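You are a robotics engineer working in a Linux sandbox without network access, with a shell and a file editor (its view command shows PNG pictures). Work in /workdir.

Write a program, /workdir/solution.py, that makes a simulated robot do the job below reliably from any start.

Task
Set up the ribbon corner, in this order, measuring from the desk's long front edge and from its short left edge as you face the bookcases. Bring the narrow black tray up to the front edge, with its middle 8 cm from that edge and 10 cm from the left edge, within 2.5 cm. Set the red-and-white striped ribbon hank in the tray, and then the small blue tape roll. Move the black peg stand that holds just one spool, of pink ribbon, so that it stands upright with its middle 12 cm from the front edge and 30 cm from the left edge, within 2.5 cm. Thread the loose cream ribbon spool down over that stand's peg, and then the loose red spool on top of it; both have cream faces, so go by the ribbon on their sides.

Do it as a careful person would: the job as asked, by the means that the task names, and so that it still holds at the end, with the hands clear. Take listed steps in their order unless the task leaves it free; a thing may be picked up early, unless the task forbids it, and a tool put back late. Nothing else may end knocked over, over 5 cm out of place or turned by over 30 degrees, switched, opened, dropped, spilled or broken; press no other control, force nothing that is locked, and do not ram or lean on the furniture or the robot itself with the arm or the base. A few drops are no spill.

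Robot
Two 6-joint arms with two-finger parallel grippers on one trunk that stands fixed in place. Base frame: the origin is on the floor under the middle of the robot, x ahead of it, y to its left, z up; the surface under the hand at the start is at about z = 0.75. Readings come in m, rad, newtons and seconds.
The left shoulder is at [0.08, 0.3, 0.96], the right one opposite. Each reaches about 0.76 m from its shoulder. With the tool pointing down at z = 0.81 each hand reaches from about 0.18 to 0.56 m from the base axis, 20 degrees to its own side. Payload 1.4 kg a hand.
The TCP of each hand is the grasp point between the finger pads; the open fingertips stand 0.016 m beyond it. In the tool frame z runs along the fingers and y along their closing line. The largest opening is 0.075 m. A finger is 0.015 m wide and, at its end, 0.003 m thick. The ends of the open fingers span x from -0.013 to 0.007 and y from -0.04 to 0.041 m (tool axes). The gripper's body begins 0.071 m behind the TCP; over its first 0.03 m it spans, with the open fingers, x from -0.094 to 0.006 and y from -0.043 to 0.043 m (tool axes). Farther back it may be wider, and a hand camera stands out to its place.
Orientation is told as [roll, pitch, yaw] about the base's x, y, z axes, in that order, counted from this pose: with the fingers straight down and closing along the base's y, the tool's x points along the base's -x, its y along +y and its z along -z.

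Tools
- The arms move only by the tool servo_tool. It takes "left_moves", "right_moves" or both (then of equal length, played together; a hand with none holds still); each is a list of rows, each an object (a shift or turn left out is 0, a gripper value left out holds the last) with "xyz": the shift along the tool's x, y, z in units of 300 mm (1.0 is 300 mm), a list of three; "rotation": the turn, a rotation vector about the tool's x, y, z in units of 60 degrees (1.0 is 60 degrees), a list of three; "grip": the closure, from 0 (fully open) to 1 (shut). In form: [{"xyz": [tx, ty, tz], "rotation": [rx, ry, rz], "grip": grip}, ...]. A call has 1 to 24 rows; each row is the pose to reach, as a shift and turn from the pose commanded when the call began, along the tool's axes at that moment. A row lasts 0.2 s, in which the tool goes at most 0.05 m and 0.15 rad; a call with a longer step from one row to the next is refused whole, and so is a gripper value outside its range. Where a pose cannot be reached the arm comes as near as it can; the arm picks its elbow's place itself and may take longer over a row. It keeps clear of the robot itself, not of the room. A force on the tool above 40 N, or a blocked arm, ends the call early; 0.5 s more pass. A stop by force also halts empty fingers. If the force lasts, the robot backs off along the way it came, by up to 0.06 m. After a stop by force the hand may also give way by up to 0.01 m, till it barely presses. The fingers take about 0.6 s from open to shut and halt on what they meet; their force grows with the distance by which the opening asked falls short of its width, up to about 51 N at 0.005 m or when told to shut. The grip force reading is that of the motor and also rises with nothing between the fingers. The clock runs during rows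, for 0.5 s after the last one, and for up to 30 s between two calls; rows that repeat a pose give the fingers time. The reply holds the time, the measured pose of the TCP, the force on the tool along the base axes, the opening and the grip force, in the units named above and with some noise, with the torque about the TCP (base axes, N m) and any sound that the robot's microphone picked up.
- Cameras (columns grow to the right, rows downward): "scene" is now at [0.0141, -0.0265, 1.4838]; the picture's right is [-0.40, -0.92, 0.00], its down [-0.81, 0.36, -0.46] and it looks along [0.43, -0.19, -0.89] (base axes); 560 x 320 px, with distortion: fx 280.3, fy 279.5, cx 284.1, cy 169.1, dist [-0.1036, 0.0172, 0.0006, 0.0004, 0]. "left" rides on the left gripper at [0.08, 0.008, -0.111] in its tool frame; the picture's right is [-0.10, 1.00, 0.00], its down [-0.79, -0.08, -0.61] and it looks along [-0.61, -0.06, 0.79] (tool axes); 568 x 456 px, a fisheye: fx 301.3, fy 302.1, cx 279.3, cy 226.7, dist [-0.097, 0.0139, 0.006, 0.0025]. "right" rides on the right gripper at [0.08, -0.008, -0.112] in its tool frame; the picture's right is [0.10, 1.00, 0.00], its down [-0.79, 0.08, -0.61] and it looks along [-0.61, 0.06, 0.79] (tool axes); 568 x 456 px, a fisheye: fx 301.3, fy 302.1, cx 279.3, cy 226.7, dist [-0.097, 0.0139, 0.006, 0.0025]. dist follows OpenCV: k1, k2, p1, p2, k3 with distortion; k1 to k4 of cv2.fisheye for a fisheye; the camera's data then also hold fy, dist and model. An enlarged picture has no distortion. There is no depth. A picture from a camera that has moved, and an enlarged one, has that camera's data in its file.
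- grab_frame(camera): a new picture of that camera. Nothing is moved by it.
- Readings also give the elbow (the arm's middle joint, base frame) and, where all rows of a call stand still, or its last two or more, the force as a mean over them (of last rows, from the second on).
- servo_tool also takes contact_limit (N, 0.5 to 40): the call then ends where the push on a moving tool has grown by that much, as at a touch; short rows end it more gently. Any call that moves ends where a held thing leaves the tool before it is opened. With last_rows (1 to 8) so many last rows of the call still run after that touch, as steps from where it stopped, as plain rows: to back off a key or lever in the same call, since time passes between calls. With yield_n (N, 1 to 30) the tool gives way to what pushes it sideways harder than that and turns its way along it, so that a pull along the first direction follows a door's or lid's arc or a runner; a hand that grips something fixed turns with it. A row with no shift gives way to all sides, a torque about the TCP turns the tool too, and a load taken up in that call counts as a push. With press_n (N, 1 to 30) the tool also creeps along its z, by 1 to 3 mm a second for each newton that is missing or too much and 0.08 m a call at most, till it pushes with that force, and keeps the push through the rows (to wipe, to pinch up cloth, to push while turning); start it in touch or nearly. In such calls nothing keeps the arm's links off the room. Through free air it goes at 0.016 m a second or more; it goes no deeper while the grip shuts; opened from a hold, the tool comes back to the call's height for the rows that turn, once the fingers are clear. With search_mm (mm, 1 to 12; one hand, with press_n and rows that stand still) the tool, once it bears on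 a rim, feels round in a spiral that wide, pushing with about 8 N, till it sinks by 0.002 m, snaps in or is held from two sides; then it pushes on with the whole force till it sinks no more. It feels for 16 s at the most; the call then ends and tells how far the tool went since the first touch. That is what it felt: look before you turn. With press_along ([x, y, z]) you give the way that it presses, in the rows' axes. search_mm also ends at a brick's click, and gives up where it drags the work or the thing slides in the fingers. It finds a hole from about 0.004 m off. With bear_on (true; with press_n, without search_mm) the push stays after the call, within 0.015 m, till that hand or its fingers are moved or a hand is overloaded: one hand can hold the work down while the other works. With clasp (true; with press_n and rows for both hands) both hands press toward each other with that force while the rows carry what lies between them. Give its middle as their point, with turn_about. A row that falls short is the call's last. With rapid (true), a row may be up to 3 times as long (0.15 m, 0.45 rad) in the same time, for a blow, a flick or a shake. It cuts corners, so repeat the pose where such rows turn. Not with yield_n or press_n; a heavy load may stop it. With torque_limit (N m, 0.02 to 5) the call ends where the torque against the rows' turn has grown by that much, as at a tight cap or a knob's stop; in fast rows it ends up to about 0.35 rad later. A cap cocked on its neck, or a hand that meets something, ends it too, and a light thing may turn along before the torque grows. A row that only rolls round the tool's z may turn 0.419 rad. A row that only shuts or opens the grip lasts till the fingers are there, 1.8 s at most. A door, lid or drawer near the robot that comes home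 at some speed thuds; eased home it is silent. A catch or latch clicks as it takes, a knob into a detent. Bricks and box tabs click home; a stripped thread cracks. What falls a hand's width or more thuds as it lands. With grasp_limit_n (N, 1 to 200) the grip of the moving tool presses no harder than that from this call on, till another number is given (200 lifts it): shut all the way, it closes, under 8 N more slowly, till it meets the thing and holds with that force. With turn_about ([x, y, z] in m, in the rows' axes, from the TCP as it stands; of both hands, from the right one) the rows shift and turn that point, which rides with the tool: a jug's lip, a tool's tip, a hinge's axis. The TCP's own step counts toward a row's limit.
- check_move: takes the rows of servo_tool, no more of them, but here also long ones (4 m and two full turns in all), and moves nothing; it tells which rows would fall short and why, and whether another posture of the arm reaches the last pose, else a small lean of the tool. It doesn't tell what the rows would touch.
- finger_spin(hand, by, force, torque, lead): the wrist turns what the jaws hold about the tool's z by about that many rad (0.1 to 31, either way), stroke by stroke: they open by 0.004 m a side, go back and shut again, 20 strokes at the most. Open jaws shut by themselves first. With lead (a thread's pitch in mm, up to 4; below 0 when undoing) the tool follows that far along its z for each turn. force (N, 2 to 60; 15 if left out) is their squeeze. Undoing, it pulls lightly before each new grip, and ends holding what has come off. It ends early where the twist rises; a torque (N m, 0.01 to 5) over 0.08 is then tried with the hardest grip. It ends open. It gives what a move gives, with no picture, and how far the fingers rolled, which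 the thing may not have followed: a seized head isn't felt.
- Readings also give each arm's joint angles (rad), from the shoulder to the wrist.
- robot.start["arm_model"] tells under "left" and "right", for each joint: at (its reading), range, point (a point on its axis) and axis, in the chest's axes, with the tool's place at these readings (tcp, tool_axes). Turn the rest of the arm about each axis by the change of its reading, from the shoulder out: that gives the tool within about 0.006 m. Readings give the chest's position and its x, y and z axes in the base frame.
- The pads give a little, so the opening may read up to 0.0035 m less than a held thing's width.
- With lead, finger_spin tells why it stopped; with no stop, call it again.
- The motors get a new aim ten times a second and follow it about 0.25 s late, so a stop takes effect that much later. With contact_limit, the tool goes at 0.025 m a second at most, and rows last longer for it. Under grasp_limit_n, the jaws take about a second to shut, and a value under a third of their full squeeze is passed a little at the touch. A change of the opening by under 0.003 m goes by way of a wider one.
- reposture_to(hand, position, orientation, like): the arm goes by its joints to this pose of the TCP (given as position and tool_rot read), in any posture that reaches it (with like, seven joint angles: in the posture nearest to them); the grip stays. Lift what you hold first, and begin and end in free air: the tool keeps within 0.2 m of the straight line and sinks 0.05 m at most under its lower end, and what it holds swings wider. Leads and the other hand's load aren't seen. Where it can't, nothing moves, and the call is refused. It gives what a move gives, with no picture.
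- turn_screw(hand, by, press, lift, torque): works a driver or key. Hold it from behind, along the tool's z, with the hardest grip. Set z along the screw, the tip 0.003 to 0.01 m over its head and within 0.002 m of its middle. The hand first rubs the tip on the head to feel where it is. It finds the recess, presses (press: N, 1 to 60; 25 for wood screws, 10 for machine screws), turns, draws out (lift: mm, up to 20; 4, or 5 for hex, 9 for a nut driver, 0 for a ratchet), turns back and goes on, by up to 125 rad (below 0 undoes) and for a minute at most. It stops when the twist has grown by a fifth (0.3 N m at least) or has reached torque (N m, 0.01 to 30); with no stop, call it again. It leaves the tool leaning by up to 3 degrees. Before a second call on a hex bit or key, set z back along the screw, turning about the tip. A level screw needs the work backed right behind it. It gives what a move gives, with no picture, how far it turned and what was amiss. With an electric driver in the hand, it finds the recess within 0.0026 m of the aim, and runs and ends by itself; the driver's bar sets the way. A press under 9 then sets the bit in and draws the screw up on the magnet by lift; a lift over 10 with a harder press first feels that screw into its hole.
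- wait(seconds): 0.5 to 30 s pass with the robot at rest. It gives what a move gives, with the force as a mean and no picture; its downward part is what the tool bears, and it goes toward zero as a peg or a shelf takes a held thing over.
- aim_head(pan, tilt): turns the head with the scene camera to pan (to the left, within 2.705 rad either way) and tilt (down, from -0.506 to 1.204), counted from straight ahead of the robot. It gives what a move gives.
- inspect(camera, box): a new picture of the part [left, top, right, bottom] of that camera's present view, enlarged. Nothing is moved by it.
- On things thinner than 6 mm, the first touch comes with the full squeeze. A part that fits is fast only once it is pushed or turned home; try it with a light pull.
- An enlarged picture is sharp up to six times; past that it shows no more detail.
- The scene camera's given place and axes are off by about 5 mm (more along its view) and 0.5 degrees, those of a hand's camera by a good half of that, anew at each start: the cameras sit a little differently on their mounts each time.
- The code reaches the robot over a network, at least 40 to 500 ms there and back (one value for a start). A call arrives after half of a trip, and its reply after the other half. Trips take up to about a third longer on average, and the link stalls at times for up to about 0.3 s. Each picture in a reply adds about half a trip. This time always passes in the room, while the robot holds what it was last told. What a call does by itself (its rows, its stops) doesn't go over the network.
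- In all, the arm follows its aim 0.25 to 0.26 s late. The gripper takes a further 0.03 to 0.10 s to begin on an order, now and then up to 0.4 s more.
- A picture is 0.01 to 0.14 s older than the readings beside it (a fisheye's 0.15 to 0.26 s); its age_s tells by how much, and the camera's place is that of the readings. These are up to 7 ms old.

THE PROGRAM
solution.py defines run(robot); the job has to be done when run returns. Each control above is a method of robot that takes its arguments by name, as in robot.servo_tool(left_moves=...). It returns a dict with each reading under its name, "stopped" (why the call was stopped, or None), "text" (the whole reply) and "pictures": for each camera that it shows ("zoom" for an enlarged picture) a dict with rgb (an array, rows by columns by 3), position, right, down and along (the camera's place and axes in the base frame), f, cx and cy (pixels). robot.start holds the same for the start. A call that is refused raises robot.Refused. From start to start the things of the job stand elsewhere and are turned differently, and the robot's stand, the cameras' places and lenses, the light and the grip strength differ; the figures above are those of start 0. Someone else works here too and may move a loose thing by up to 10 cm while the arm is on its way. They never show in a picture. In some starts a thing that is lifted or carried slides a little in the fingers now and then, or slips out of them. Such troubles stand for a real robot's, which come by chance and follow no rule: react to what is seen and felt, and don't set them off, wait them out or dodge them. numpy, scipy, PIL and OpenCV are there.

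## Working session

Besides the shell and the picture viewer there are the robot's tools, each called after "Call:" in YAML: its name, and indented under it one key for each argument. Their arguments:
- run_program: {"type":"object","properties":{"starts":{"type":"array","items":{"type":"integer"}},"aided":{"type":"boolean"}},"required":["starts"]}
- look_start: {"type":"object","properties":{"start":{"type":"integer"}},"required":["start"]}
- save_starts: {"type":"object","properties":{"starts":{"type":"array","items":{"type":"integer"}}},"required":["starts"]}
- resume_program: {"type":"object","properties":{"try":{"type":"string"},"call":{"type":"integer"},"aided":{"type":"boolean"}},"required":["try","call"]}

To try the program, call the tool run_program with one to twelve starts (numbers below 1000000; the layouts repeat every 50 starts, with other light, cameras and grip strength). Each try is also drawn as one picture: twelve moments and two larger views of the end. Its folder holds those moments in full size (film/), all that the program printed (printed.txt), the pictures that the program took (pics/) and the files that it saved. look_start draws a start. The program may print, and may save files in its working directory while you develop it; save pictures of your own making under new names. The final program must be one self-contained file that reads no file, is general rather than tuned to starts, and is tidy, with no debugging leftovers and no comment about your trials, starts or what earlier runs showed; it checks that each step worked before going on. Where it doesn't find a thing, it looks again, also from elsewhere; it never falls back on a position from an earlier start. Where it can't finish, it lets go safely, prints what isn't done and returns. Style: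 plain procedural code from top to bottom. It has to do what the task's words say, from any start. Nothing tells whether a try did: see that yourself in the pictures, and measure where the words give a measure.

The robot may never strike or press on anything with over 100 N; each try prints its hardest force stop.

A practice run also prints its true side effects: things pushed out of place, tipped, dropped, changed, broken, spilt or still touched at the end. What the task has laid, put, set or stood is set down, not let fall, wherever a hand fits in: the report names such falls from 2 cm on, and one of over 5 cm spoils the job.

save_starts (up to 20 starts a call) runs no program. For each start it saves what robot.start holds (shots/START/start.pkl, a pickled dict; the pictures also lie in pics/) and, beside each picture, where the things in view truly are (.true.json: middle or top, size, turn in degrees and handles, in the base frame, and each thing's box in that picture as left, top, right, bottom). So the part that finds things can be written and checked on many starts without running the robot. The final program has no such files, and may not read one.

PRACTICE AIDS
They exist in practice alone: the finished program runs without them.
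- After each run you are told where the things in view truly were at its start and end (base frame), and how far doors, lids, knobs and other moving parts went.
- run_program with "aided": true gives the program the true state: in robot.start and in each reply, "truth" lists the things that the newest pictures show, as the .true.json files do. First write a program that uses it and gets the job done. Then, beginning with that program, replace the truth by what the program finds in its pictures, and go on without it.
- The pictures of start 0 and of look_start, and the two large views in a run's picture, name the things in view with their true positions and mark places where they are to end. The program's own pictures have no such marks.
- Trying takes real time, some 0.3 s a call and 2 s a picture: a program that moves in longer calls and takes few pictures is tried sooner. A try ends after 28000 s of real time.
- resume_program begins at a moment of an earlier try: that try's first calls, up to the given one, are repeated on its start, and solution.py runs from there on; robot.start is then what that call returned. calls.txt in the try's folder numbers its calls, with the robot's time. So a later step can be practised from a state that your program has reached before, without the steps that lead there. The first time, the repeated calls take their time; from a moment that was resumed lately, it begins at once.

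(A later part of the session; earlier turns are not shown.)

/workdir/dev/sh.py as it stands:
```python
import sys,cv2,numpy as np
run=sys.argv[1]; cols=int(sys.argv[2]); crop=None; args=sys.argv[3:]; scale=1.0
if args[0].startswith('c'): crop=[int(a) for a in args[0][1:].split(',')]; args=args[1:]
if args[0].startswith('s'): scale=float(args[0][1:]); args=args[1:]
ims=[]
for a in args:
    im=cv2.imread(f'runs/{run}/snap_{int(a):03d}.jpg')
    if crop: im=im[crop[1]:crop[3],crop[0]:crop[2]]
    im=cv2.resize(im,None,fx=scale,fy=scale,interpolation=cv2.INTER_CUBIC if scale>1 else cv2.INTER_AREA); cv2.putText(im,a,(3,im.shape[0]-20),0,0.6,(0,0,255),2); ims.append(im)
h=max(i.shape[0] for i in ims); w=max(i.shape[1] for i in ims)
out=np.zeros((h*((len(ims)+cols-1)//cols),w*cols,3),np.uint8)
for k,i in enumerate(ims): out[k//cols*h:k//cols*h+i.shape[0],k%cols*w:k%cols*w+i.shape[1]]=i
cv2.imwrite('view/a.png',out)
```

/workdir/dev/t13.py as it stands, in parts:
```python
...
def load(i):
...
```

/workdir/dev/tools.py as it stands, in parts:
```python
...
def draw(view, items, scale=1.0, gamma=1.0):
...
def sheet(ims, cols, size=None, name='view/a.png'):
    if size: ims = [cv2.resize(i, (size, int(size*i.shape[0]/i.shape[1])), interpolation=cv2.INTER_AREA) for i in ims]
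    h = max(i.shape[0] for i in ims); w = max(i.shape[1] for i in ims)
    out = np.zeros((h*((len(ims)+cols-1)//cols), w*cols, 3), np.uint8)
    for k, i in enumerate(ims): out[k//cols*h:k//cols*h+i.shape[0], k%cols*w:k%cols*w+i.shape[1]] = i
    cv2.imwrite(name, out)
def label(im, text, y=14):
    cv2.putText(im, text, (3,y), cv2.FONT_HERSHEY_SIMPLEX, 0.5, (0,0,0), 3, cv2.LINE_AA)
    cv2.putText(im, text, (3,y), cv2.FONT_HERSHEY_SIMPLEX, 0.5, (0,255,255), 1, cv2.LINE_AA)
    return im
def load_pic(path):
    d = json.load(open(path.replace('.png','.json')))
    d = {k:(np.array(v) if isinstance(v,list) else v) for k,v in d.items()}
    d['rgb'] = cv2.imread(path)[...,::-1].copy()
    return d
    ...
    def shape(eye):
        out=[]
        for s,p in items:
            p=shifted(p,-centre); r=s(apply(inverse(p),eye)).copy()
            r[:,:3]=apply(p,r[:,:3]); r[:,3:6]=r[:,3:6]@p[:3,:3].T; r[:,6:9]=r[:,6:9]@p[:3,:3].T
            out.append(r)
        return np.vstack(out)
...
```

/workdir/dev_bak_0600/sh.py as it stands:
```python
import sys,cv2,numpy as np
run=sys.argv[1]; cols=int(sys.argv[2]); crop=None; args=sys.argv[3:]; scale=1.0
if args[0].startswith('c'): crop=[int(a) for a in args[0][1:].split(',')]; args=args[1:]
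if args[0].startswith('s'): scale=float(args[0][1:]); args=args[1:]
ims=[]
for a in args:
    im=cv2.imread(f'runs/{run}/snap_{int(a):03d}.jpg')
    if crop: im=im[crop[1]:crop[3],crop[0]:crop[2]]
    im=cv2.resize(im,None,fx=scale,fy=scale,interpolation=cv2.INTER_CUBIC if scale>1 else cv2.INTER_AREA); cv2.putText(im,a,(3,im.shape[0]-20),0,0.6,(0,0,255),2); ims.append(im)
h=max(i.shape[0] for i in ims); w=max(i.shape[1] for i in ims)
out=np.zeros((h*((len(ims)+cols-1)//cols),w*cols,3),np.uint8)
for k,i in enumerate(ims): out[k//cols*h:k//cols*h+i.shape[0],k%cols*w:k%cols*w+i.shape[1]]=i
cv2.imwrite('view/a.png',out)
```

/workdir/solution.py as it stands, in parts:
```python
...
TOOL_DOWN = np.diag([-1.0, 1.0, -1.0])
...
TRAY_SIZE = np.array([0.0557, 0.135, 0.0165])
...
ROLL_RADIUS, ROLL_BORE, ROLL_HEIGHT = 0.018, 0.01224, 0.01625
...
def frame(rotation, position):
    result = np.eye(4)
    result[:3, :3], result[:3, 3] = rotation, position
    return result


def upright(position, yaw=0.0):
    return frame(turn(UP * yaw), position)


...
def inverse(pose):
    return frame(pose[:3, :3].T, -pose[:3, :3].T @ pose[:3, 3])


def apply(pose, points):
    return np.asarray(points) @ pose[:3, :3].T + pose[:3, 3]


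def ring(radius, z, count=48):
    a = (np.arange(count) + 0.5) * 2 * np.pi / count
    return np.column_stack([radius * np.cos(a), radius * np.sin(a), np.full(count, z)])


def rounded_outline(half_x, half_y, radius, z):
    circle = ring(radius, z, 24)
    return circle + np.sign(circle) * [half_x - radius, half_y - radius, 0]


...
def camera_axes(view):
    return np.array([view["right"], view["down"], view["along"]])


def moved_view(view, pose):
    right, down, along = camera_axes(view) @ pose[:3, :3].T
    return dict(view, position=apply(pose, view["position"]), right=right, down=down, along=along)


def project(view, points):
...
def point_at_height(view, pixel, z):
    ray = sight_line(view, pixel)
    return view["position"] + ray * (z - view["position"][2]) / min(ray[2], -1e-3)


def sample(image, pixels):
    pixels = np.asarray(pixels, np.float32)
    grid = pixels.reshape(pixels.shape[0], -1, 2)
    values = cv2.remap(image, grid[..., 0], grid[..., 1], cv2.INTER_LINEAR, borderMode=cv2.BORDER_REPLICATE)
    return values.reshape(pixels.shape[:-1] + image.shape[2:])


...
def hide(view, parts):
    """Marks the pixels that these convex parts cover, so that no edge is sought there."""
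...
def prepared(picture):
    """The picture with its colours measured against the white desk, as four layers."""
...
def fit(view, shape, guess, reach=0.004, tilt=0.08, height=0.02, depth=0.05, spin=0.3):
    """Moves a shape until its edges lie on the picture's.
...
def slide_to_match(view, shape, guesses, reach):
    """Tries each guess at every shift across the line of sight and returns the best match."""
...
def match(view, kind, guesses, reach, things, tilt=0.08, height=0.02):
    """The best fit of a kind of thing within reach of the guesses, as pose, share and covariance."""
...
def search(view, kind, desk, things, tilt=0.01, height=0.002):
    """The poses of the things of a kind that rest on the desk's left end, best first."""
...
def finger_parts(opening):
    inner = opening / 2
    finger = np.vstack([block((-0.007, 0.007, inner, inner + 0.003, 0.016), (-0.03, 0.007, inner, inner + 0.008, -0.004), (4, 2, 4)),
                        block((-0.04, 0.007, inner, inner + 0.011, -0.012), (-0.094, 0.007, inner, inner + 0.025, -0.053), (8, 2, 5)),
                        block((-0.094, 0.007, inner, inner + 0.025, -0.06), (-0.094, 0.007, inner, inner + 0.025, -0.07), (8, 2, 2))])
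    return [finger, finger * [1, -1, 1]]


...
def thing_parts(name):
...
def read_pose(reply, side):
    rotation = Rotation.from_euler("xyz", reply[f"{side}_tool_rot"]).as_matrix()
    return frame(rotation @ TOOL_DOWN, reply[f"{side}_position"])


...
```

View /workdir/view/a.png

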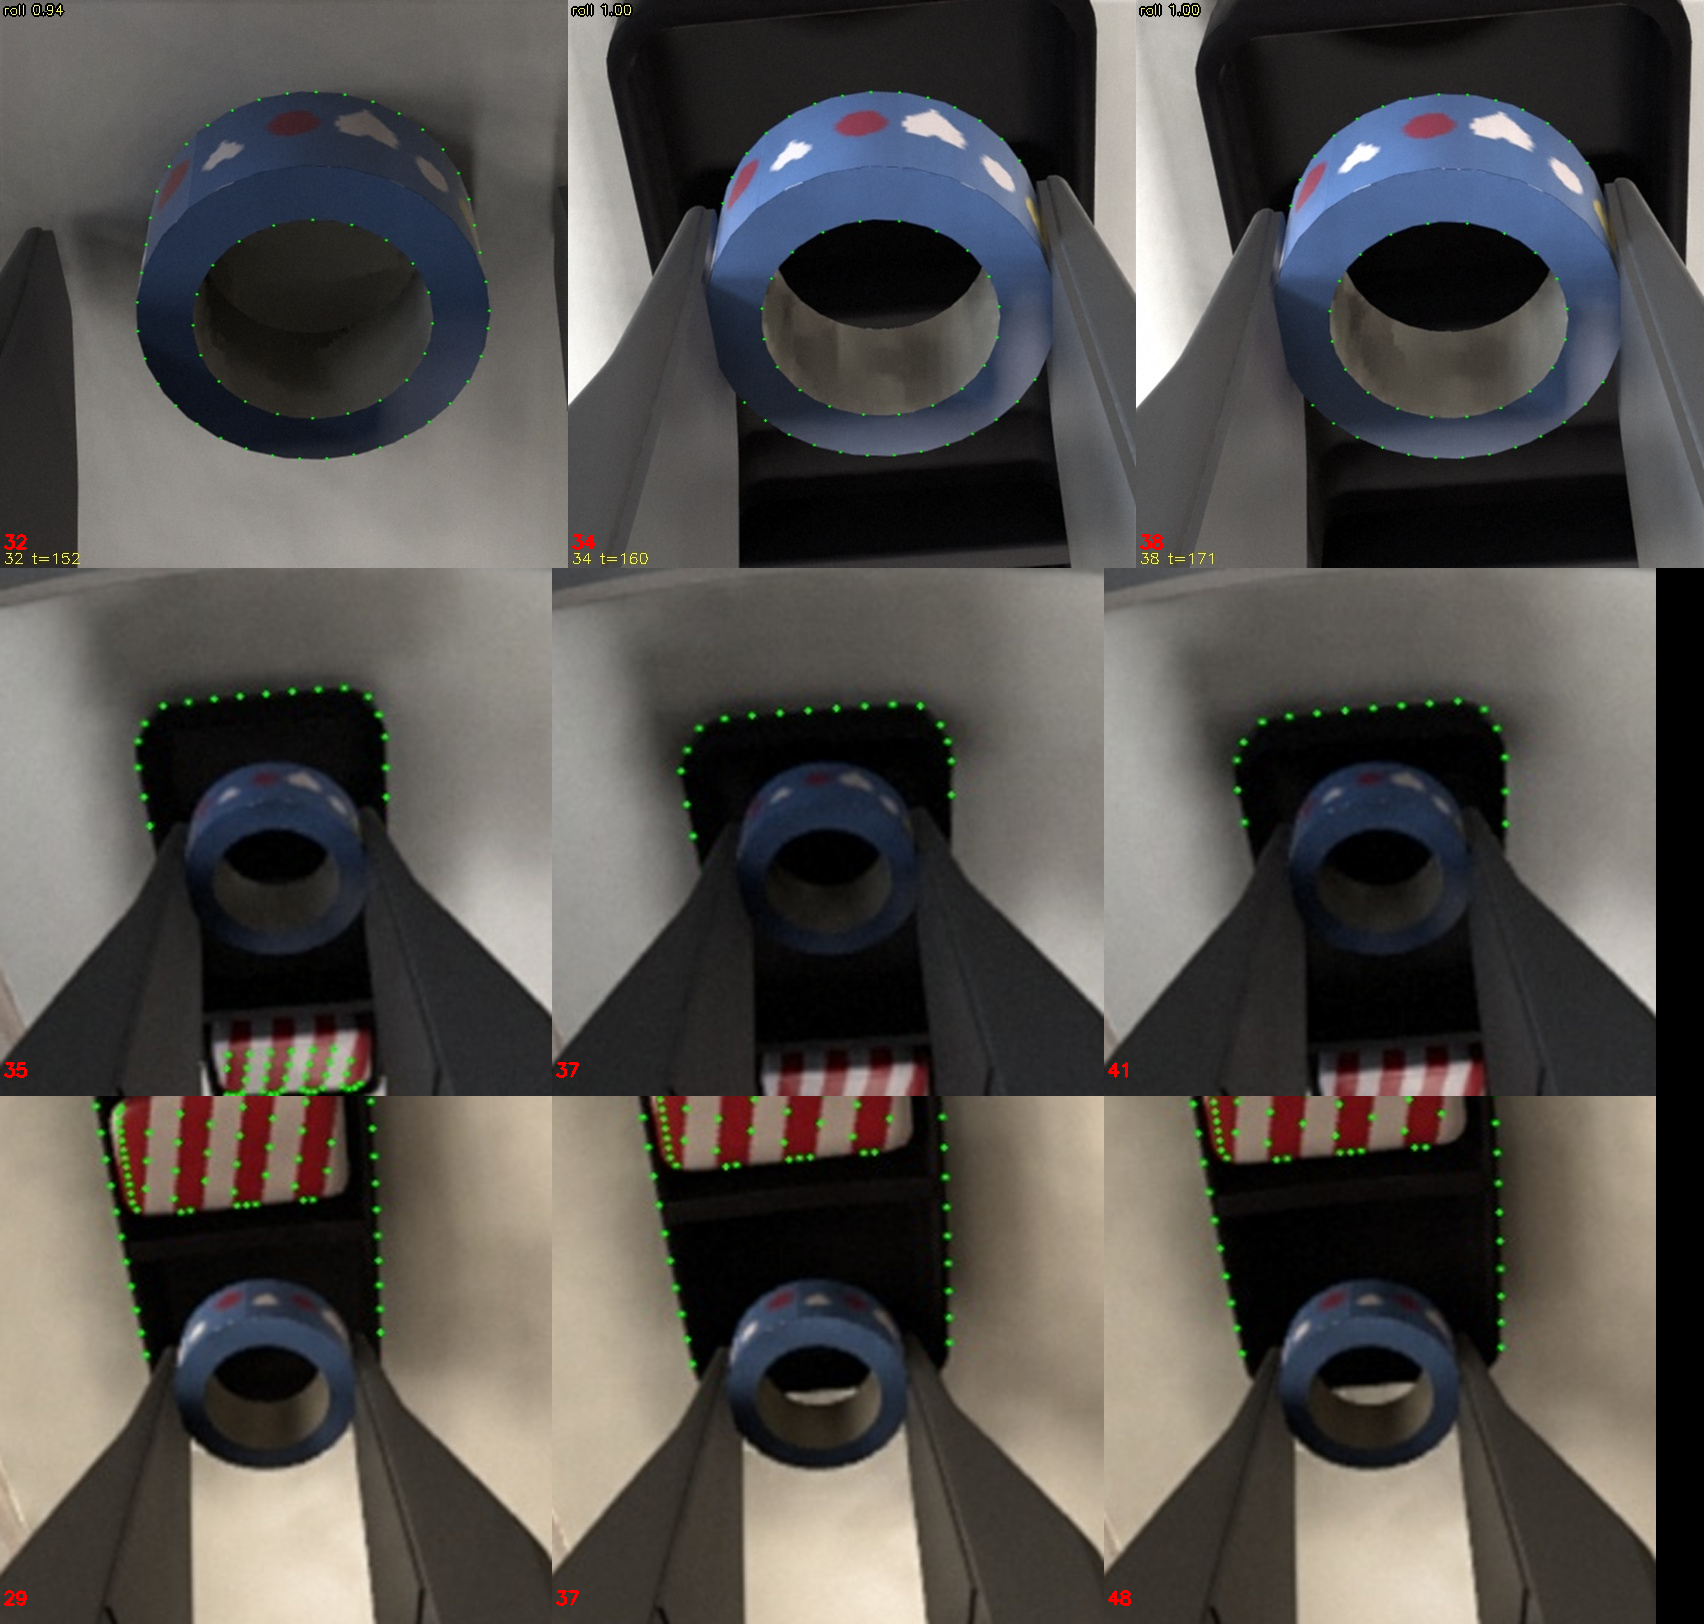

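```bash
cd /workdir && cat dev/tools.py | head -60; ls runs/027_start11/pics | sed -n 1,12p; grep -n "grab_frame\|inspect" runs/027_start11/calls.txt | awk 'NR>=36 && NR<=52' | cut -c1-120; awk '$1>=136 && $1<=155' runs/027_start11/dev_log.txt | grep "rel \|tilt\|look" | cut -c1-140
```

```text
import pickle, glob, json, time, sys
def draw(view, items, scale=1.0, gamma=1.0):
    im = view['rgb'][...,::-1].copy()
    if gamma != 1: im = (255*(im/255.)**gamma).astype(np.uint8)
    im = cv2.resize(im, None, fx=scale, fy=scale, interpolation=cv2.INTER_CUBIC)
    for shape, pose, *col in items:
        pts, px, n, l = edges_in_view(view, shape, pose)
        for u in px:
            cv2.circle(im, tuple(np.round(((u+0.5)*scale-0.5)*16).astype(int)), 16, col[0] if col else (0,255,0), -1, cv2.LINE_AA, 4)
    return im
def sheet(ims, cols, size=None, name='view/a.png'):
    if size: ims = [cv2.resize(i, (size, int(size*i.shape[0]/i.shape[1])), interpolation=cv2.INTER_AREA) for i in ims]
    h = max(i.shape[0] for i in ims); w = max(i.shape[1] for i in ims)
    out = np.zeros((h*((len(ims)+cols-1)//cols), w*cols, 3), np.uint8)
    for k, i in enumerate(ims): out[k//cols*h:k//cols*h+i.shape[0], k%cols*w:k%cols*w+i.shape[1]] = i
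    cv2.imwrite(name, out)
def label(im, text, y=14):
    cv2.putText(im, text, (3,y), cv2.FONT_HERSHEY_SIMPLEX, 0.5, (0,0,0), 3, cv2.LINE_AA)
    cv2.putText(im, text, (3,y), cv2.FONT_HERSHEY_SIMPLEX, 0.5, (0,255,255), 1, cv2.LINE_AA)
    return im
def load_pic(path):
    d = json.load(open(path.replace('.png','.json')))
    d = {k:(np.array(v) if isinstance(v,list) else v) for k,v in d.items()}
    d['rgb'] = cv2.imread(path)[...,::-1].copy()
    return d
np.set_printoptions(precision=4, suppress=True, linewidth=170)
def world_shape(things, centre):
    items=[]
    for t in things:
        if 'centre' not in t: continue
        c=np.array(t['centre'],float); y=np.radians(t.get('yaw',0))
        if t['name']=='ribbon tray': items.append((tray_edges,upright([*c[:2],0.75825],y)))
        if t['name']=='washi tape roll': items.append((roll_edges,upright([*c[:2],0.7579])))
        if t['name']=='striped ribbon hank': items.append((hank_edges,upright([*c[:2],0.7575],y)))
        if t['name']=='ribbon spool' and c[2]<0.765: items.append((spool_edges,upright([*c[:2],0.7615])))
        if t['name']=='tall ribbon stand': items.append((stand_edges,upright([*c[:2],0.75])))
    def shape(eye):
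        out=[]
        for s,p in items:
            p=shifted(p,-centre); r=s(apply(inverse(p),eye)).copy()
            r[:,:3]=apply(p,r[:,:3]); r[:,3:6]=r[:,3:6]@p[:3,:3].T; r[:,6:9]=r[:,6:9]@p[:3,:3].T
            out.append(r)
        return np.vstack(out)
    return shape,items
def fk_chain(m,q):
    Tm=np.eye(4); pts=[]; axs=[]
    for i in range(7):
        a=np.array(m['axis'][i]); p=np.array(m['point'][i])+[0,0,0.96]
        pts.append(apply(Tm,p)); axs.append(Tm[:3,:3]@a)
        Rr=turn(a*(q[i]-m['at'][i])); Tm=Tm@frame(Rr,p-Rr@p)
    return np.array(pts),np.array(axs),Tm@frame(np.array(m['tool_axes']).T,np.array(m['tcp'])+[0,0,0.96])

def plot(series, w=700, h=170, title='', xs=None, dots=False):
    im=np.full((h,w,3),255,np.uint8); series=[np.asarray(s,float) for s in series]
    lo=min(np.nanmin(s) for s in series); hi=max(np.nanmax(s) for s in series); hi+=1e-9
    cols=[(200,0,0),(0,0,200),(0,150,0),(150,0,150),(0,120,150),(0,0,0)]
    Y=lambda v:int(h-8-(v-lo)/(hi-lo)*(h-22))
    if lo<0<hi: cv2.line(im,(0,Y(0)),(w,Y(0)),(200,200,200),1)
    for k,s in enumerate(series):
        x=np.arange(len(s)) if xs is None else np.asarray(xs[k],float)
000_left.json
000_left.png
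000_right.json
000_right.png
000_scene.json
000_scene.png
007_scene.json
007_scene.png
008_zoom.json
008_zoom.png
009_zoom.json
009_zoom.png
136:136 141.4 s inspect
137:137 141.6 s grab_frame
141:141 144.6 s grab_frame
143:143 145.8 s inspect
144:144 145.9 s grab_frame
148:148 149.0 s grab_frame
154:154 154.1 s grab_frame
157:157 156.4 s inspect
158:158 156.5 s grab_frame
161:161 158.7 s grab_frame
163:163 159.8 s inspect
164:164 159.9 s grab_frame
168:168 163.0 s grab_frame
173:173 167.1 s grab_frame
176:176 169.4 s inspect
177:177 169.5 s grab_frame
181:181 172.7 s grab_frame
 136.8    rel tray [42.7 -1.1 37.5] zoom=False
 136.8    rel stand [-197.9  191.6   53.8] zoom=False
 136.8    rel hank [45.2 -1.7 34.4] zoom=False
 136.8    tray: tilt [-1.1 -0. ] pos [ 0.3  2.3 -0. ] rows=5 chi=1
 136.8    hank: tilt [0.2 0.1] pos [1.5 2.  0.3] rows=5 chi=1
 136.8    stand: tilt [ 0.  -0.2] pos [ 0.6 -4.4  2.6] rows=5 chi=3
 136.8   look left: ['tray', 'stand', 'hank'] errors [ 0.3  0.3 -0.3  3.1  1.9  1.4] [20.3 -0.4  0.5]
 140.0    rel tray [39.1  0.9 27.5] zoom=False
 140.0    rel stand [-204.9  196.9   42.1] zoom=False
 140.0    rel hank [45.3  0.2 24.5] zoom=False
 140.0    hank: tilt [ 0. -0.] pos [ 0.9  0.5 -0.3] rows=5 chi=0
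 140.0    tray: tilt [-0.5  0. ] pos [ 0.4  3.9 -0.5] rows=5 chi=2
 140.0    stand: tilt [0.8 0.8] pos [-2.9  3.5  4.3] rows=5 chi=5
 140.0   look left: ['tray', 'stand', 'hank'] errors [ 0.4  0.2 -0.2  3.   1.9  1.3] [20.2  0.4  0.4]
 141.4    rel tray [40.7  1.3 35.5] zoom=False
 141.4    rel stand [-194.6  191.8   47.8] zoom=False
 141.4    rel hank [51.   0.7 32. ] zoom=False
 141.4    hank: tilt [ 0. -0.] pos [-0.7  0.9 -1.8] rows=5 chi=1
 141.4    stand: tilt [0.4 0.1] pos [ 2.  -0.8 -1.2] rows=5 chi=1
 141.4    tray: tilt [-0.4 -0.2] pos [-0.3  4.5 -0.6] rows=5 chi=1
 141.4   look left: ['tray', 'stand', 'hank'] errors [ 0.4  0.4 -0.1  2.9  1.8  1.3] [20.6  0.3  0.3]
 144.6    rel tray [42.9  1.5 28.1] zoom=False
 144.6    rel stand [-195.9  197.8   42.5] zoom=False
 144.6    rel hank [54.6  0.9 24.7] zoom=False
 144.6    hank: tilt [0. 0.] pos [ 0.4 -0.3  0.6] rows=5 chi=0
 144.6    tray: tilt [-0.3  0.1] pos [0.1 1.3 0.2] rows=5 chi=0
 144.6    stand: tilt [0.9 0.9] pos [-3.5  4.7  3.3] rows=5 chi=5
 144.6   look left: ['tray', 'stand', 'hank'] errors [ 0.4  0.3 -0.1  2.8  1.8  1.3] [20.5  0.5  0.3]
 145.7    rel tray [38.6  1.2 33.8] zoom=False
 145.7    rel stand [-195.   196.7   47.3] zoom=False
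 145.7    rel hank [54.5  0.6 30.2] zoom=False
 145.7    hank: tilt [0. 0.] pos [-0.3  0.1 -1.2] rows=5 chi=0
 145.7    tray: tilt [-0.3 -0.1] pos [-0.   4.2 -0.6] rows=5 chi=2
 145.7    stand: tilt [1.  0.9] pos [-2.6  2.6  2. ] rows=5 chi=3
 145.7   look left: ['tray', 'stand', 'hank'] errors [ 0.5  0.3 -0.   2.8  1.8  1.3] [20.5  1.   0.3]
 149.0    rel tray [42.7  0.5 28.2] zoom=False
 149.0    rel stand [-191.4  195.8   43.4] zoom=False
 149.0    rel hank [59.2  0.  24.5] zoom=False
 149.0    hank: tilt [ 0. -0.] pos [0.2 0.5 0.4] rows=5 chi=0
 149.0    tray: tilt [-0.2  0. ] pos [0.1 0.9 0.3] rows=5 chi=0
 149.0    stand: tilt [1.1 1.1] pos [-3.1  3.5  2.6] rows=5 chi=5
 149.0   look left: ['tray', 'stand', 'hank'] errors [ 0.5  0.2 -0.   2.8  1.8  1.3] [20.5  1.2  0.3]
 154.0    rel tray [41.9  0.7 24.3] zoom=False
 154.0    rel stand [-190.2  196.8   38. ] zoom=False
 154.0    rel hank [59.2  0.1 20.6] zoom=False
 154.0    hank: tilt [0. 0.] pos [-0.5  0.2  0.8] rows=5 chi=0
 154.0    tray: tilt [0.1 0. ] pos [-0.4  0.9  0.6] rows=5 chi=0
 154.0    stand: tilt [1.2 0.9] pos [-3.   3.4  1.7] rows=5 chi=4
 154.0   look left: ['tray', 'stand', 'hank'] errors [0.5 0.1 0.  2.9 1.8 1.3] [20.3  1.3  0.4]
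```

```bash
cd /workdir && python3 dev/sh.py 027_start11 3 s1.1 29 37 48
```

```text
(no output)
```

View /workdir/view/a.png

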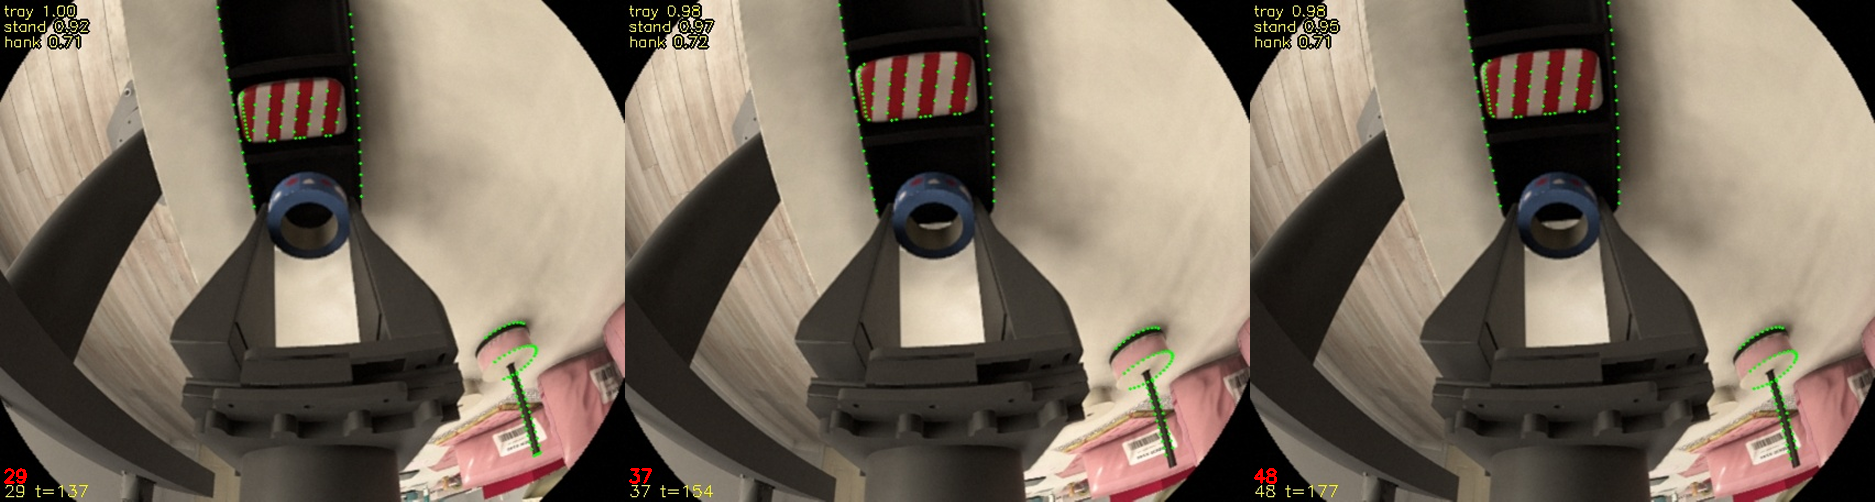

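```bash
cd /workdir && grep "grab_frame\|inspect" runs/027_start8/calls.txt | awk '$2>=159 && $2<=196' | tr '\n' ';'; cat > dev/t27.py <<'EOF'
import os,sys
os.chdir('/tmp'); exec(open('/workdir/solution.py').read()); os.chdir('/workdir'); exec(open('dev/tools.py').read())
run=sys.argv[1]; st=pickle.load(open(f'shots/{int(run.split("start")[1])%50}/start.pkl','rb'))
lens=moved_view(st['pictures']['left'],inverse(read_pose(st,'left')))
ims=[]
for n in sys.argv[2:]:
    f=glob.glob(f'runs/{run}/pics/{n}_*.png')[0]; v=prepared(load_pic(f))
    tool=frame(camera_axes(v).T,v['position'])@inverse(frame(camera_axes(lens).T,lens['position']))
    v=moved_view(v,inverse(tool))
    v=moved_view(v,frame(TOOL_DOWN,[0,0,0.8])); T=frame(TOOL_DOWN,[0,0,0.8])
    roll,sh,_=match(v,'roll',[upright(apply(T,[-0.0007,0.0004,0.0083]))],0.005,{})
    hide(v,[apply(T,p) for p in finger_parts(0.035)]+[apply(roll,p) for p in thing_parts('roll')])
    tray,sh2,cov=match(v,'tray',[upright(apply(T,[-0.043,-0.001,0.026]),np.pi/2)],0.015,{})
    print(n,'roll',apply(inverse(T),roll[:3,3])*1e3,sh,'tray',apply(inverse(T),tray[:3,3])*1e3,sh2,'sd',np.sqrt(np.diag(cov))*1e3,'roll in tray',apply(inverse(tray),roll[:3,3])*1e3)
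    s=1 if 'zoom' in f else 4
    im=draw(v,[(tray_edges,tray),(roll_edges,roll)],s,0.5)
    def line(p,c): cv2.polylines(im,[np.round(((project(v,p)+0.5)*s-0.5)*16).astype(np.int32)],False,c,1,cv2.LINE_AA,4)
    h=TRAY_SIZE/2
    o=rounded_outline(h[0]-0.003,h[1]-0.003,0.005,h[2]); o=np.vstack([np.linspace(a,b,8) for a,b in zip(o,np.roll(o,-1,0))]); line(apply(tray,o),(0,255,255))
    for y in (-0.0234,-0.0214,0.0214,0.0234): line(apply(tray,np.linspace([-h[0],y,h[2]],[h[0],y,h[2]],12)),(0,255,255))
    line(apply(roll,ring(0.018,-ROLL_HEIGHT/2)),(0,0,255))
    ims.append(im if s==1 else im[400:1300,760:1500])
sheet(ims,3)
EOF
```

```text
142 160.1 s inspect;143 160.4 s grab_frame;147 163.8 s grab_frame;152 168.4 s grab_frame;155 171.0 s inspect;156 171.2 s grab_frame;160 174.7 s grab_frame;165 179.2 s grab_frame;168 181.7 s inspect;169 182.0 s grab_frame;173 185.4 s grab_frame;175 187.0 s inspect;176 187.2 s grab_frame;181 191.7 s grab_frame;185 195.2 s grab_frame;
```

```bash
cd /workdir && python3 dev/t27.py 027_start8 152 165 185
```

```text
Traceback (most recent call last):
  File "/workdir/dev/t27.py", line 7, in <module>
    f=glob.glob(f'runs/{run}/pics/{n}_*.png')[0]; v=prepared(load_pic(f))
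      ~~~~~~~~~~~~~~~~~~~~~~~~~~~~~~~~~~~~~~~^^^
IndexError: list index out of range
```

View /workdir/view/a.png

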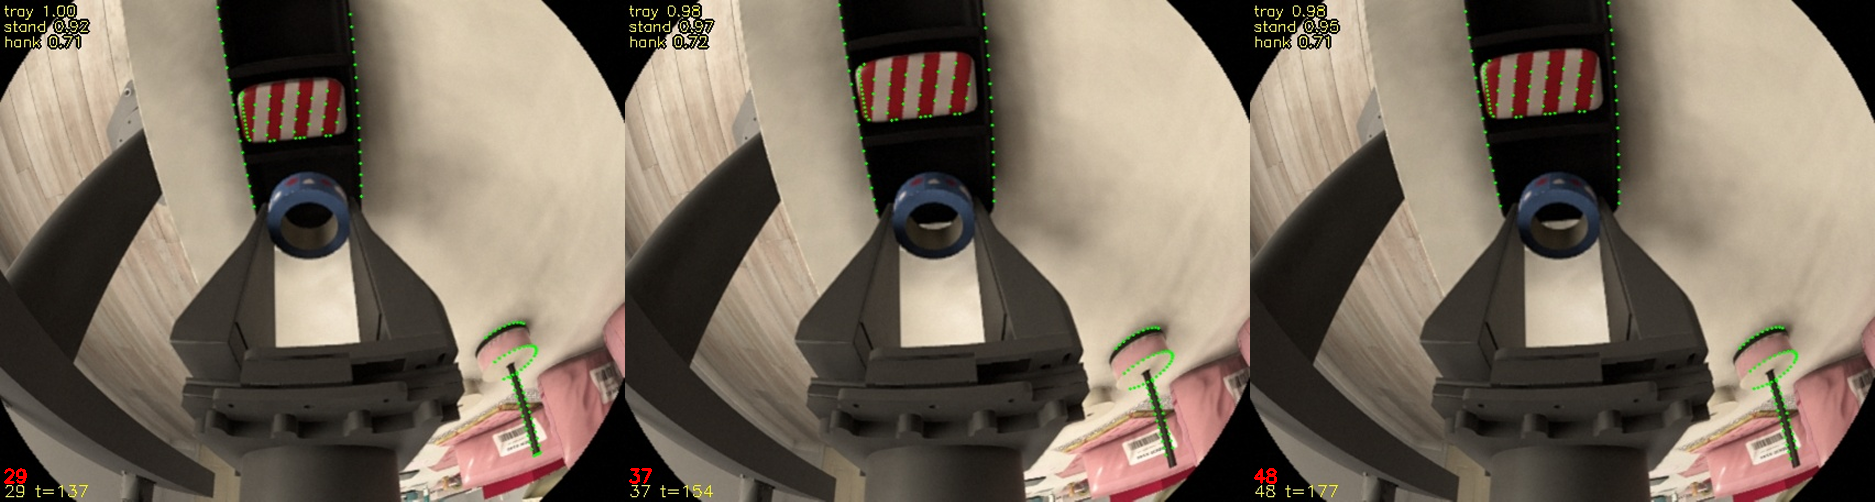

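```bash
cd /workdir && ls runs/027_start8/pics | grep png | tr '\n' ' '
```

```text
000_left.png 000_right.png 000_scene.png 007_scene.png 008_zoom.png 009_zoom.png 010_zoom.png 013_left.png 015_left.png 017_left.png 021_left.png 029_zoom.png 033_zoom.png 038_left.png 039_zoom.png 042_left.png 052_zoom.png 056_left.png 058_left.png 062_left.png 071_zoom.png 080_left.png 085_left.png 090_left.png 094_left.png 101_left.png 105_left.png 109_left.png 115_left.png 117_left.png 121_left.png 126_left.png 128_zoom.png 135_left.png 136_zoom.png 140_zoom.png 143_left.png 146_left.png 150_left.png 158_zoom.png 161_zoom.png 166_zoom.png 167_left.png 171_left.png 177_left.png 180_zoom.png 181_left.png 185_left.png 191_left.png 194_zoom.png 195_left.png 199_left.png 201_zoom.png 202_left.png 208_left.png 212_left.png 215_zoom.png 216_left.png 221_left.png 226_left.png 229_zoom.png 230_left.png 235_left.png 237_zoom.png 238_left.png 242_left.png 248_left.png 259_zoom.png 262_left.png 264_left.png 268_left.png 276_zoom.png 279_zoom.png 284_zoom.png 285_left.png 290_left.png 294_left.png 297_zoom.png 298_left.png 303_left.png 308_left.png 311_zoom.png 312_left.png 316_left.png 319_zoom.png 320_left.png 325_left.png 327_zoom.png 328_left.png 332_left.png 337_left.png 340_zoom.png 341_left.png 346_left.png 348_zoom.png 349_left.png 354_left.png 365_zoom.png 368_left.png 370_left.png 374_left.png 382_zoom.png 385_zoom.png 389_zoom.png 390_left.png 396_left.png 401_left.png 404_zoom.png 405_left.png 409_left.png 414_left.png 418_zoom.png 419_left.png 423_left.png 429_left.png 433_left.png 434_zoom.png 438_zoom.png 440_right.png 442_right.png 444_right.png 446_right.png 450_right.png 465_zoom.png 468_zoom.png 470_right.png 471_zoom.png 473_right.png 482_zoom.png 485_left.png 486_zoom.png 487_zoom.png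 490_right.png 492_right.png 495_right.png 506_zoom.png 509_zoom.png 512_zoom.png 513_zoom.png 515_zoom.png 516_zoom.png 521_zoom.png 522_zoom.png 526_zoom.png 527_zoom.png 543_zoom.png 544_zoom.png 548_left.png 549_zoom.png 550_zoom.png 553_right.png 555_right.png 558_right.png 568_zoom.png 571_zoom.png 576_zoom.png 577_zoom.png 579_zoom.png 580_zoom.png 585_zoom.png 586_zoom.png 590_zoom.png 591_zoom.png 606_zoom.png 607_zoom.png 
```

```bash
cd /workdir && python3 dev/t27.py 027_start8 177 191 212
```

```text
177 roll [1.4258 2.6061 9.6695] 0.7851239669421488 tray [-41.8824   1.1459  28.4002] 0.96 sd [20.975   5.5413 11.9608  0.3152  0.642   0.5186] roll in tray [ 1.0804 43.6295 17.9966]
191 roll [1.484  2.6014 9.5482] 0.7603305785123967 tray [-41.604    2.1718  28.5028] 0.9387755102040817 sd [22.5364  5.5371 11.668   0.3111  0.628   0.5121] roll in tray [ 0.5259 43.3754 18.2848]
212 roll [1.5337 2.6329 9.44  ] 0.7603305785123967 tray [-39.8524   2.5454  28.3404] 0.96 sd [20.0466  5.6753  8.5659  0.2996  0.4505  0.5164] roll in tray [ 0.0265 41.611  18.4001]
```

View /workdir/view/a.png

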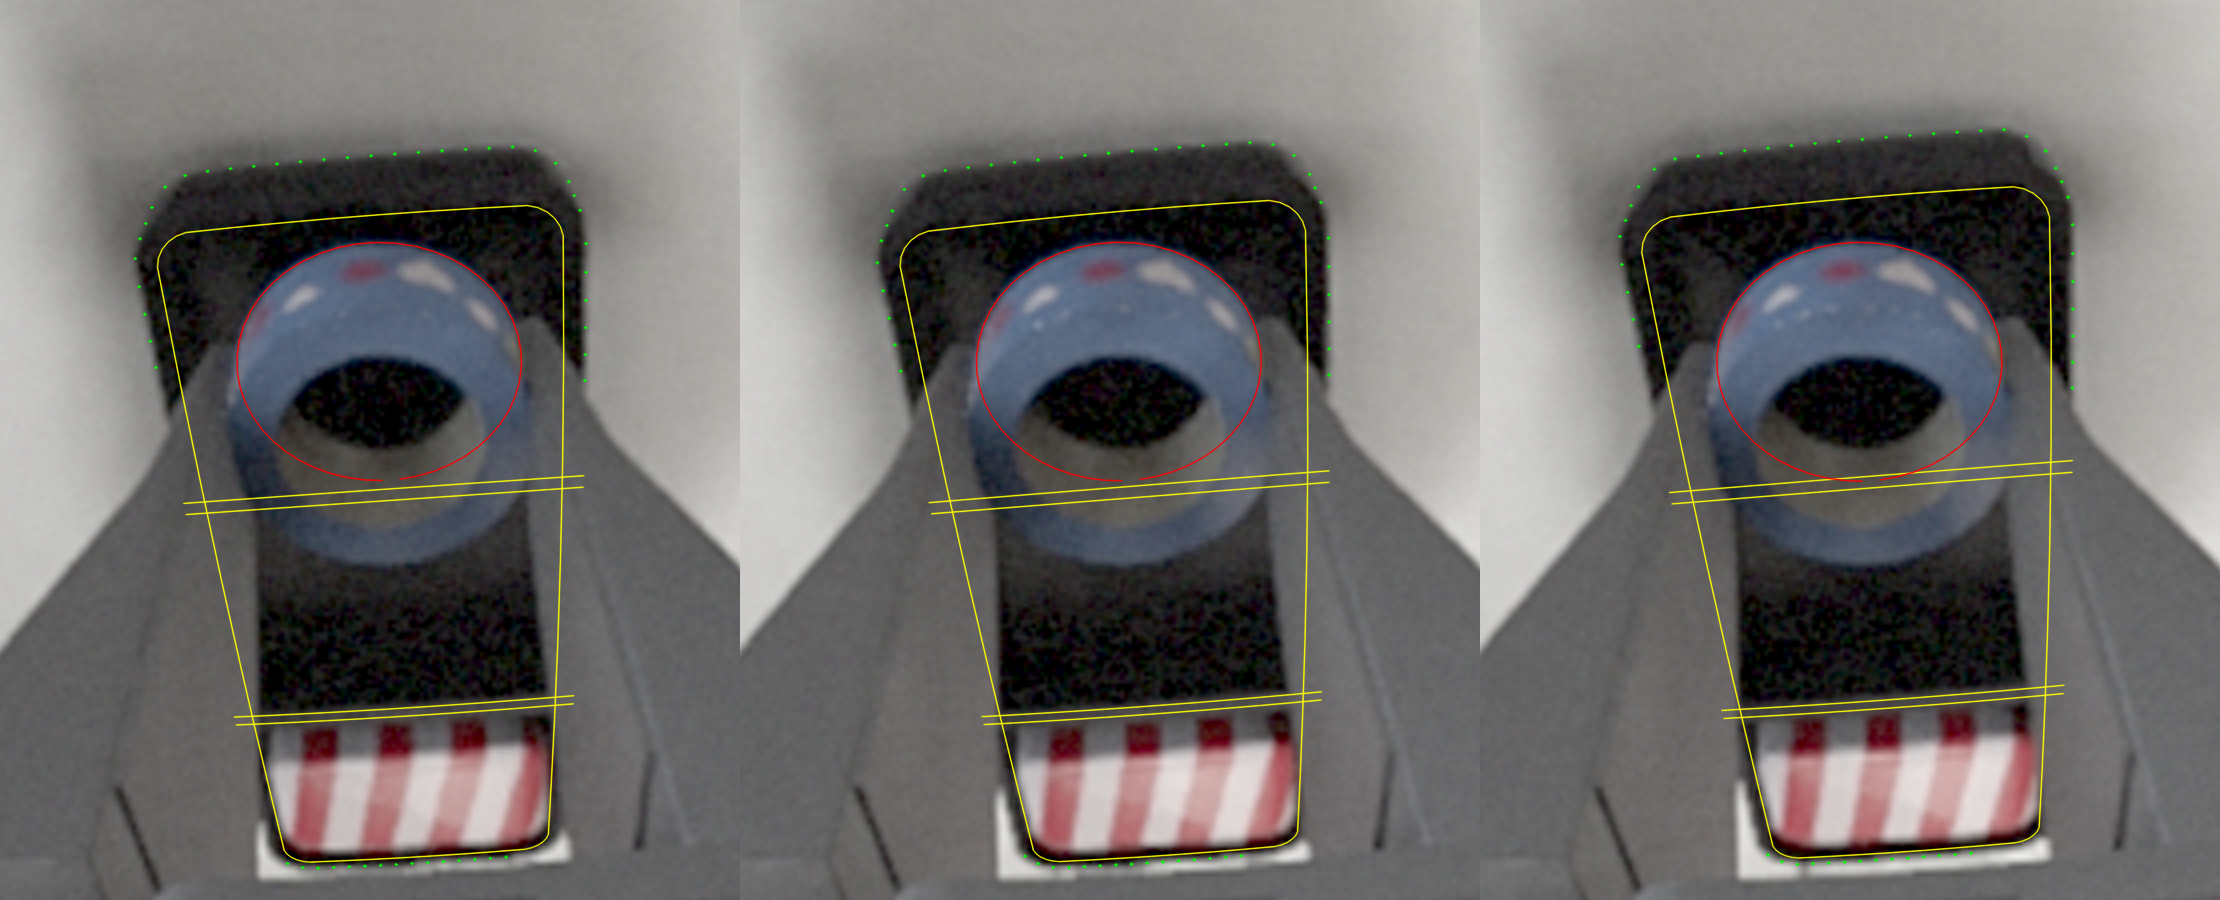

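```bash
cd /workdir && for r in 027_start8 027_start25 027_start30 027_start31 026_start12 027_start13; do echo $r $(grep "snap.* tray" runs/$r/dev_log.txt | head -8 | awk '{printf "%s:%s ", $1,$3}'); done; python3 dev/sh.py 027_start25 4 s0.8 $(grep "snap.* tray" runs/027_start25/dev_log.txt | head -8 | awk '{print $3}'); ls runs/027_start25/pics | grep png | head -20 | tr '\n' ' '
```

```text
027_start8 7.5:1 15.4:2 17.1:3 18.9:4 22.7:5 29.3:6 33.2:7 39.9:8
027_start25 7.5:1 30.3:5 31.7:6 34.2:7 39.9:8 43.4:9 49.2:11 63.8:13
027_start30 7.1:1 15.1:3 17.1:4 18.5:5 22.7:6 29.9:7 33.7:8 37.4:9
027_start31 7.4:1 15.0:2 16.9:3 16.9:4 22.6:5 28.3:6 29.8:7 38.3:8
026_start12 7.9:1 7.9:1 16.4:2 18.5:3 25.7:4 31.9:5 33.8:6 41.6:7
027_start13 7.1:1 16.9:2 18.2:3 22.6:4 28.7:5 32.4:6 38.8:7 49.4:8
000_left.png 000_right.png 000_scene.png 007_scene.png 008_zoom.png 009_zoom.png 010_zoom.png 011_zoom.png 012_zoom.png 014_zoom.png 015_zoom.png 016_zoom.png 017_zoom.png 020_left.png 022_left.png 023_left.png 030_left.png 032_left.png 035_left.png 042_zoom.png 
```

View /workdir/view/a.png

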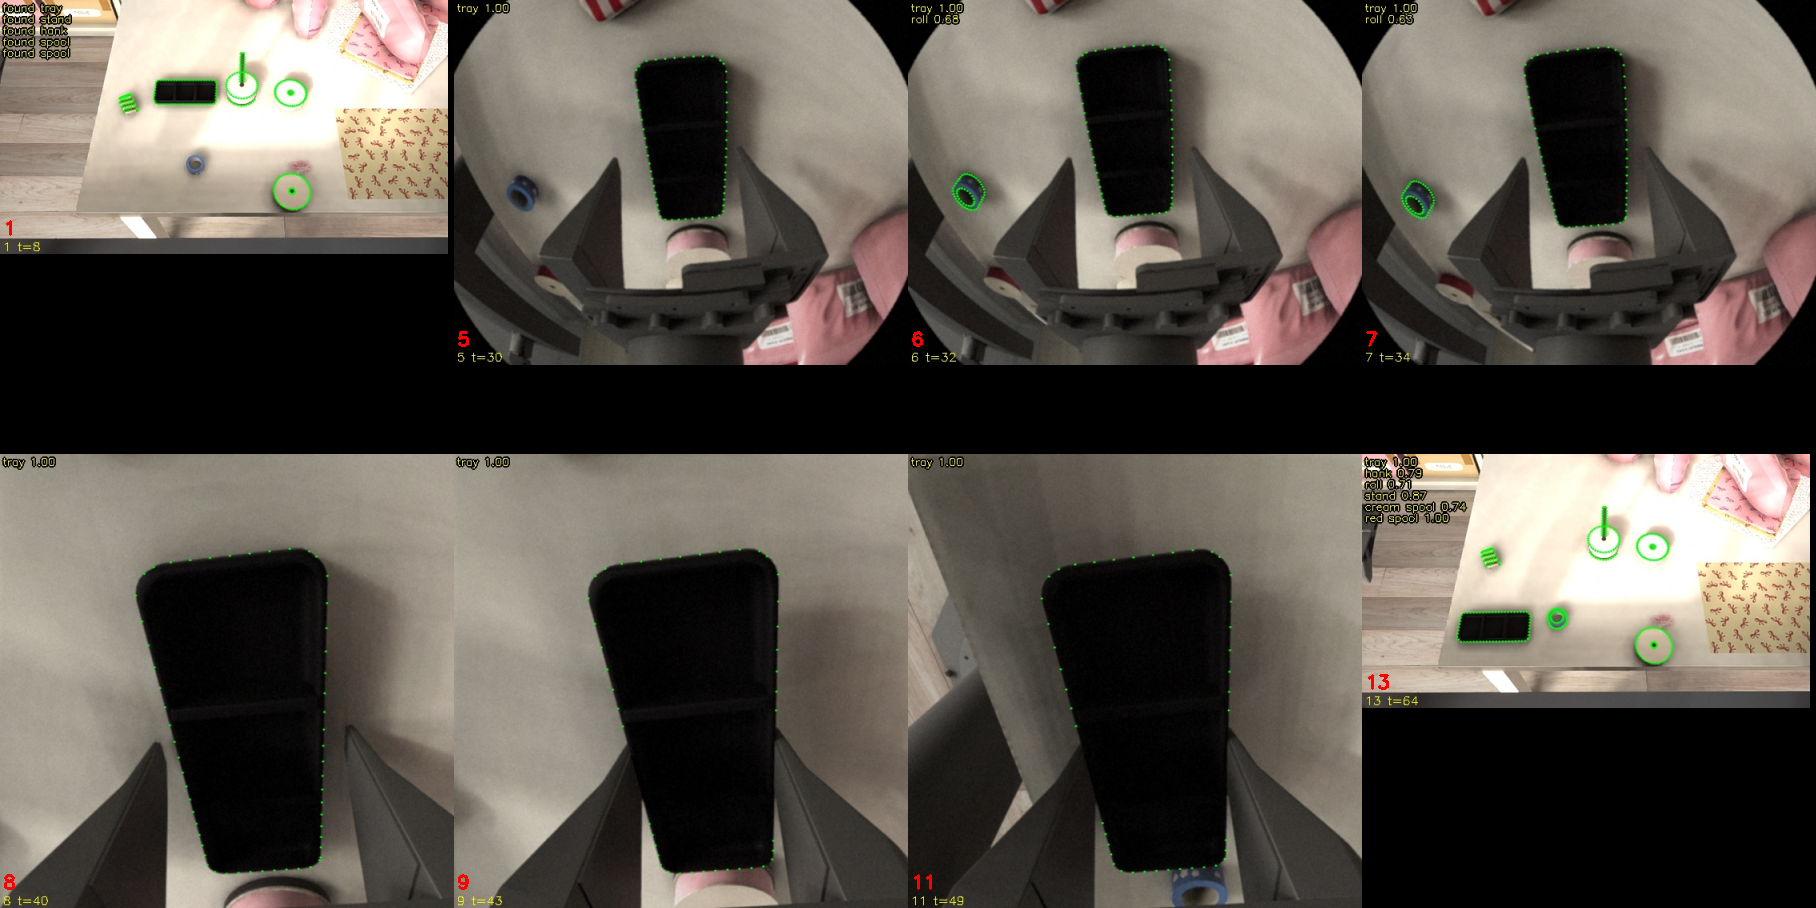

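```bash
cd /workdir && cat > dev/t28.py <<'EOF'
import os,sys,re
os.chdir('/tmp'); exec(open('/workdir/solution.py').read()); os.chdir('/workdir'); exec(open('dev/tools.py').read())
ims=[]
for run in ['027_start25','027_start8','027_start30','027_start31','027_start13','027_start11','027_start36','027_start34','026_start57','026_start12']:
    st=pickle.load(open(f'shots/{int(run.split("start")[1])%50}/start.pkl','rb'))
    lens=moved_view(st['pictures']['left'],inverse(read_pose(st,'left')))
    log=open(f'runs/{run}/dev_log.txt').read()
    rel=np.array(re.search(r'rel tray \[(.*)\] zoom=True',log).group(1).split(),float)/1e3
    for f in sorted(glob.glob(f'runs/{run}/pics/*_zoom.png')):
        v=load_pic(f)
        if v['position'][2]<1.2: break
    v=prepared(v)
    best=None
    # the enlarged picture's own camera, with the tray on the desk
    c=point_at_height(v,[v['rgb'].shape[1]/2,v['rgb'].shape[0]/2],0.758)
    dark=(v['light']<0.2); 
    for dz in (0,0.01,-0.01):
        c=point_at_height(v,[v['rgb'].shape[1]/2,v['rgb'].shape[0]/2],0.758+dz)
        g=slide_to_match(v,tray_edges,[upright(c,y) for y in np.radians([-5,0,5])],0.02)
        r=fit(v,tray_edges,g,0.008,0.1,0.03); r=fit(v,tray_edges,r[0],0.003,0.1,0.03)
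        if best is None or r[1]>best[1]: best=r
    tray=best[0]
    xs=np.arange(-0.033,0.033,0.0002); ys=np.arange(0.075,-0.075,-0.0002)
    grid=np.stack([*np.meshgrid(xs,ys),np.full((len(ys),len(xs)),TRAY_SIZE[2]/2)],-1)
    im=sample(v['rgb'].astype(np.float32).mean(2),project(v,apply(tray,grid)))
    core=im[100:650,60:270]; lo,hi=np.percentile(core,[1,99.5])
    im=np.clip((im-lo)/(hi-lo)*230,0,255).astype(np.uint8); im=cv2.cvtColor(im,cv2.COLOR_GRAY2BGR)
    for y in (-64.5,-23.4,-21.4,21.4,23.4,64.5):
        r=int(round((75-y)/0.2)); im[r,100:130]=(0,0,255); im[r,200:230]=(0,0,255)
    for x in (-24.85,24.85):
        cc=int(round((33+x)/0.2)); im[150:180,cc]=(0,0,255); im[550:580,cc]=(0,0,255)
    eye=apply(inverse(tray),v['position'])*1e3
    ims.append(label(im,f'{run[4:]} {best[1]:.2f} {eye.round()}'))
sheet(ims,5)
EOF
python3 dev/t28.py
```

```text
(no output)
```

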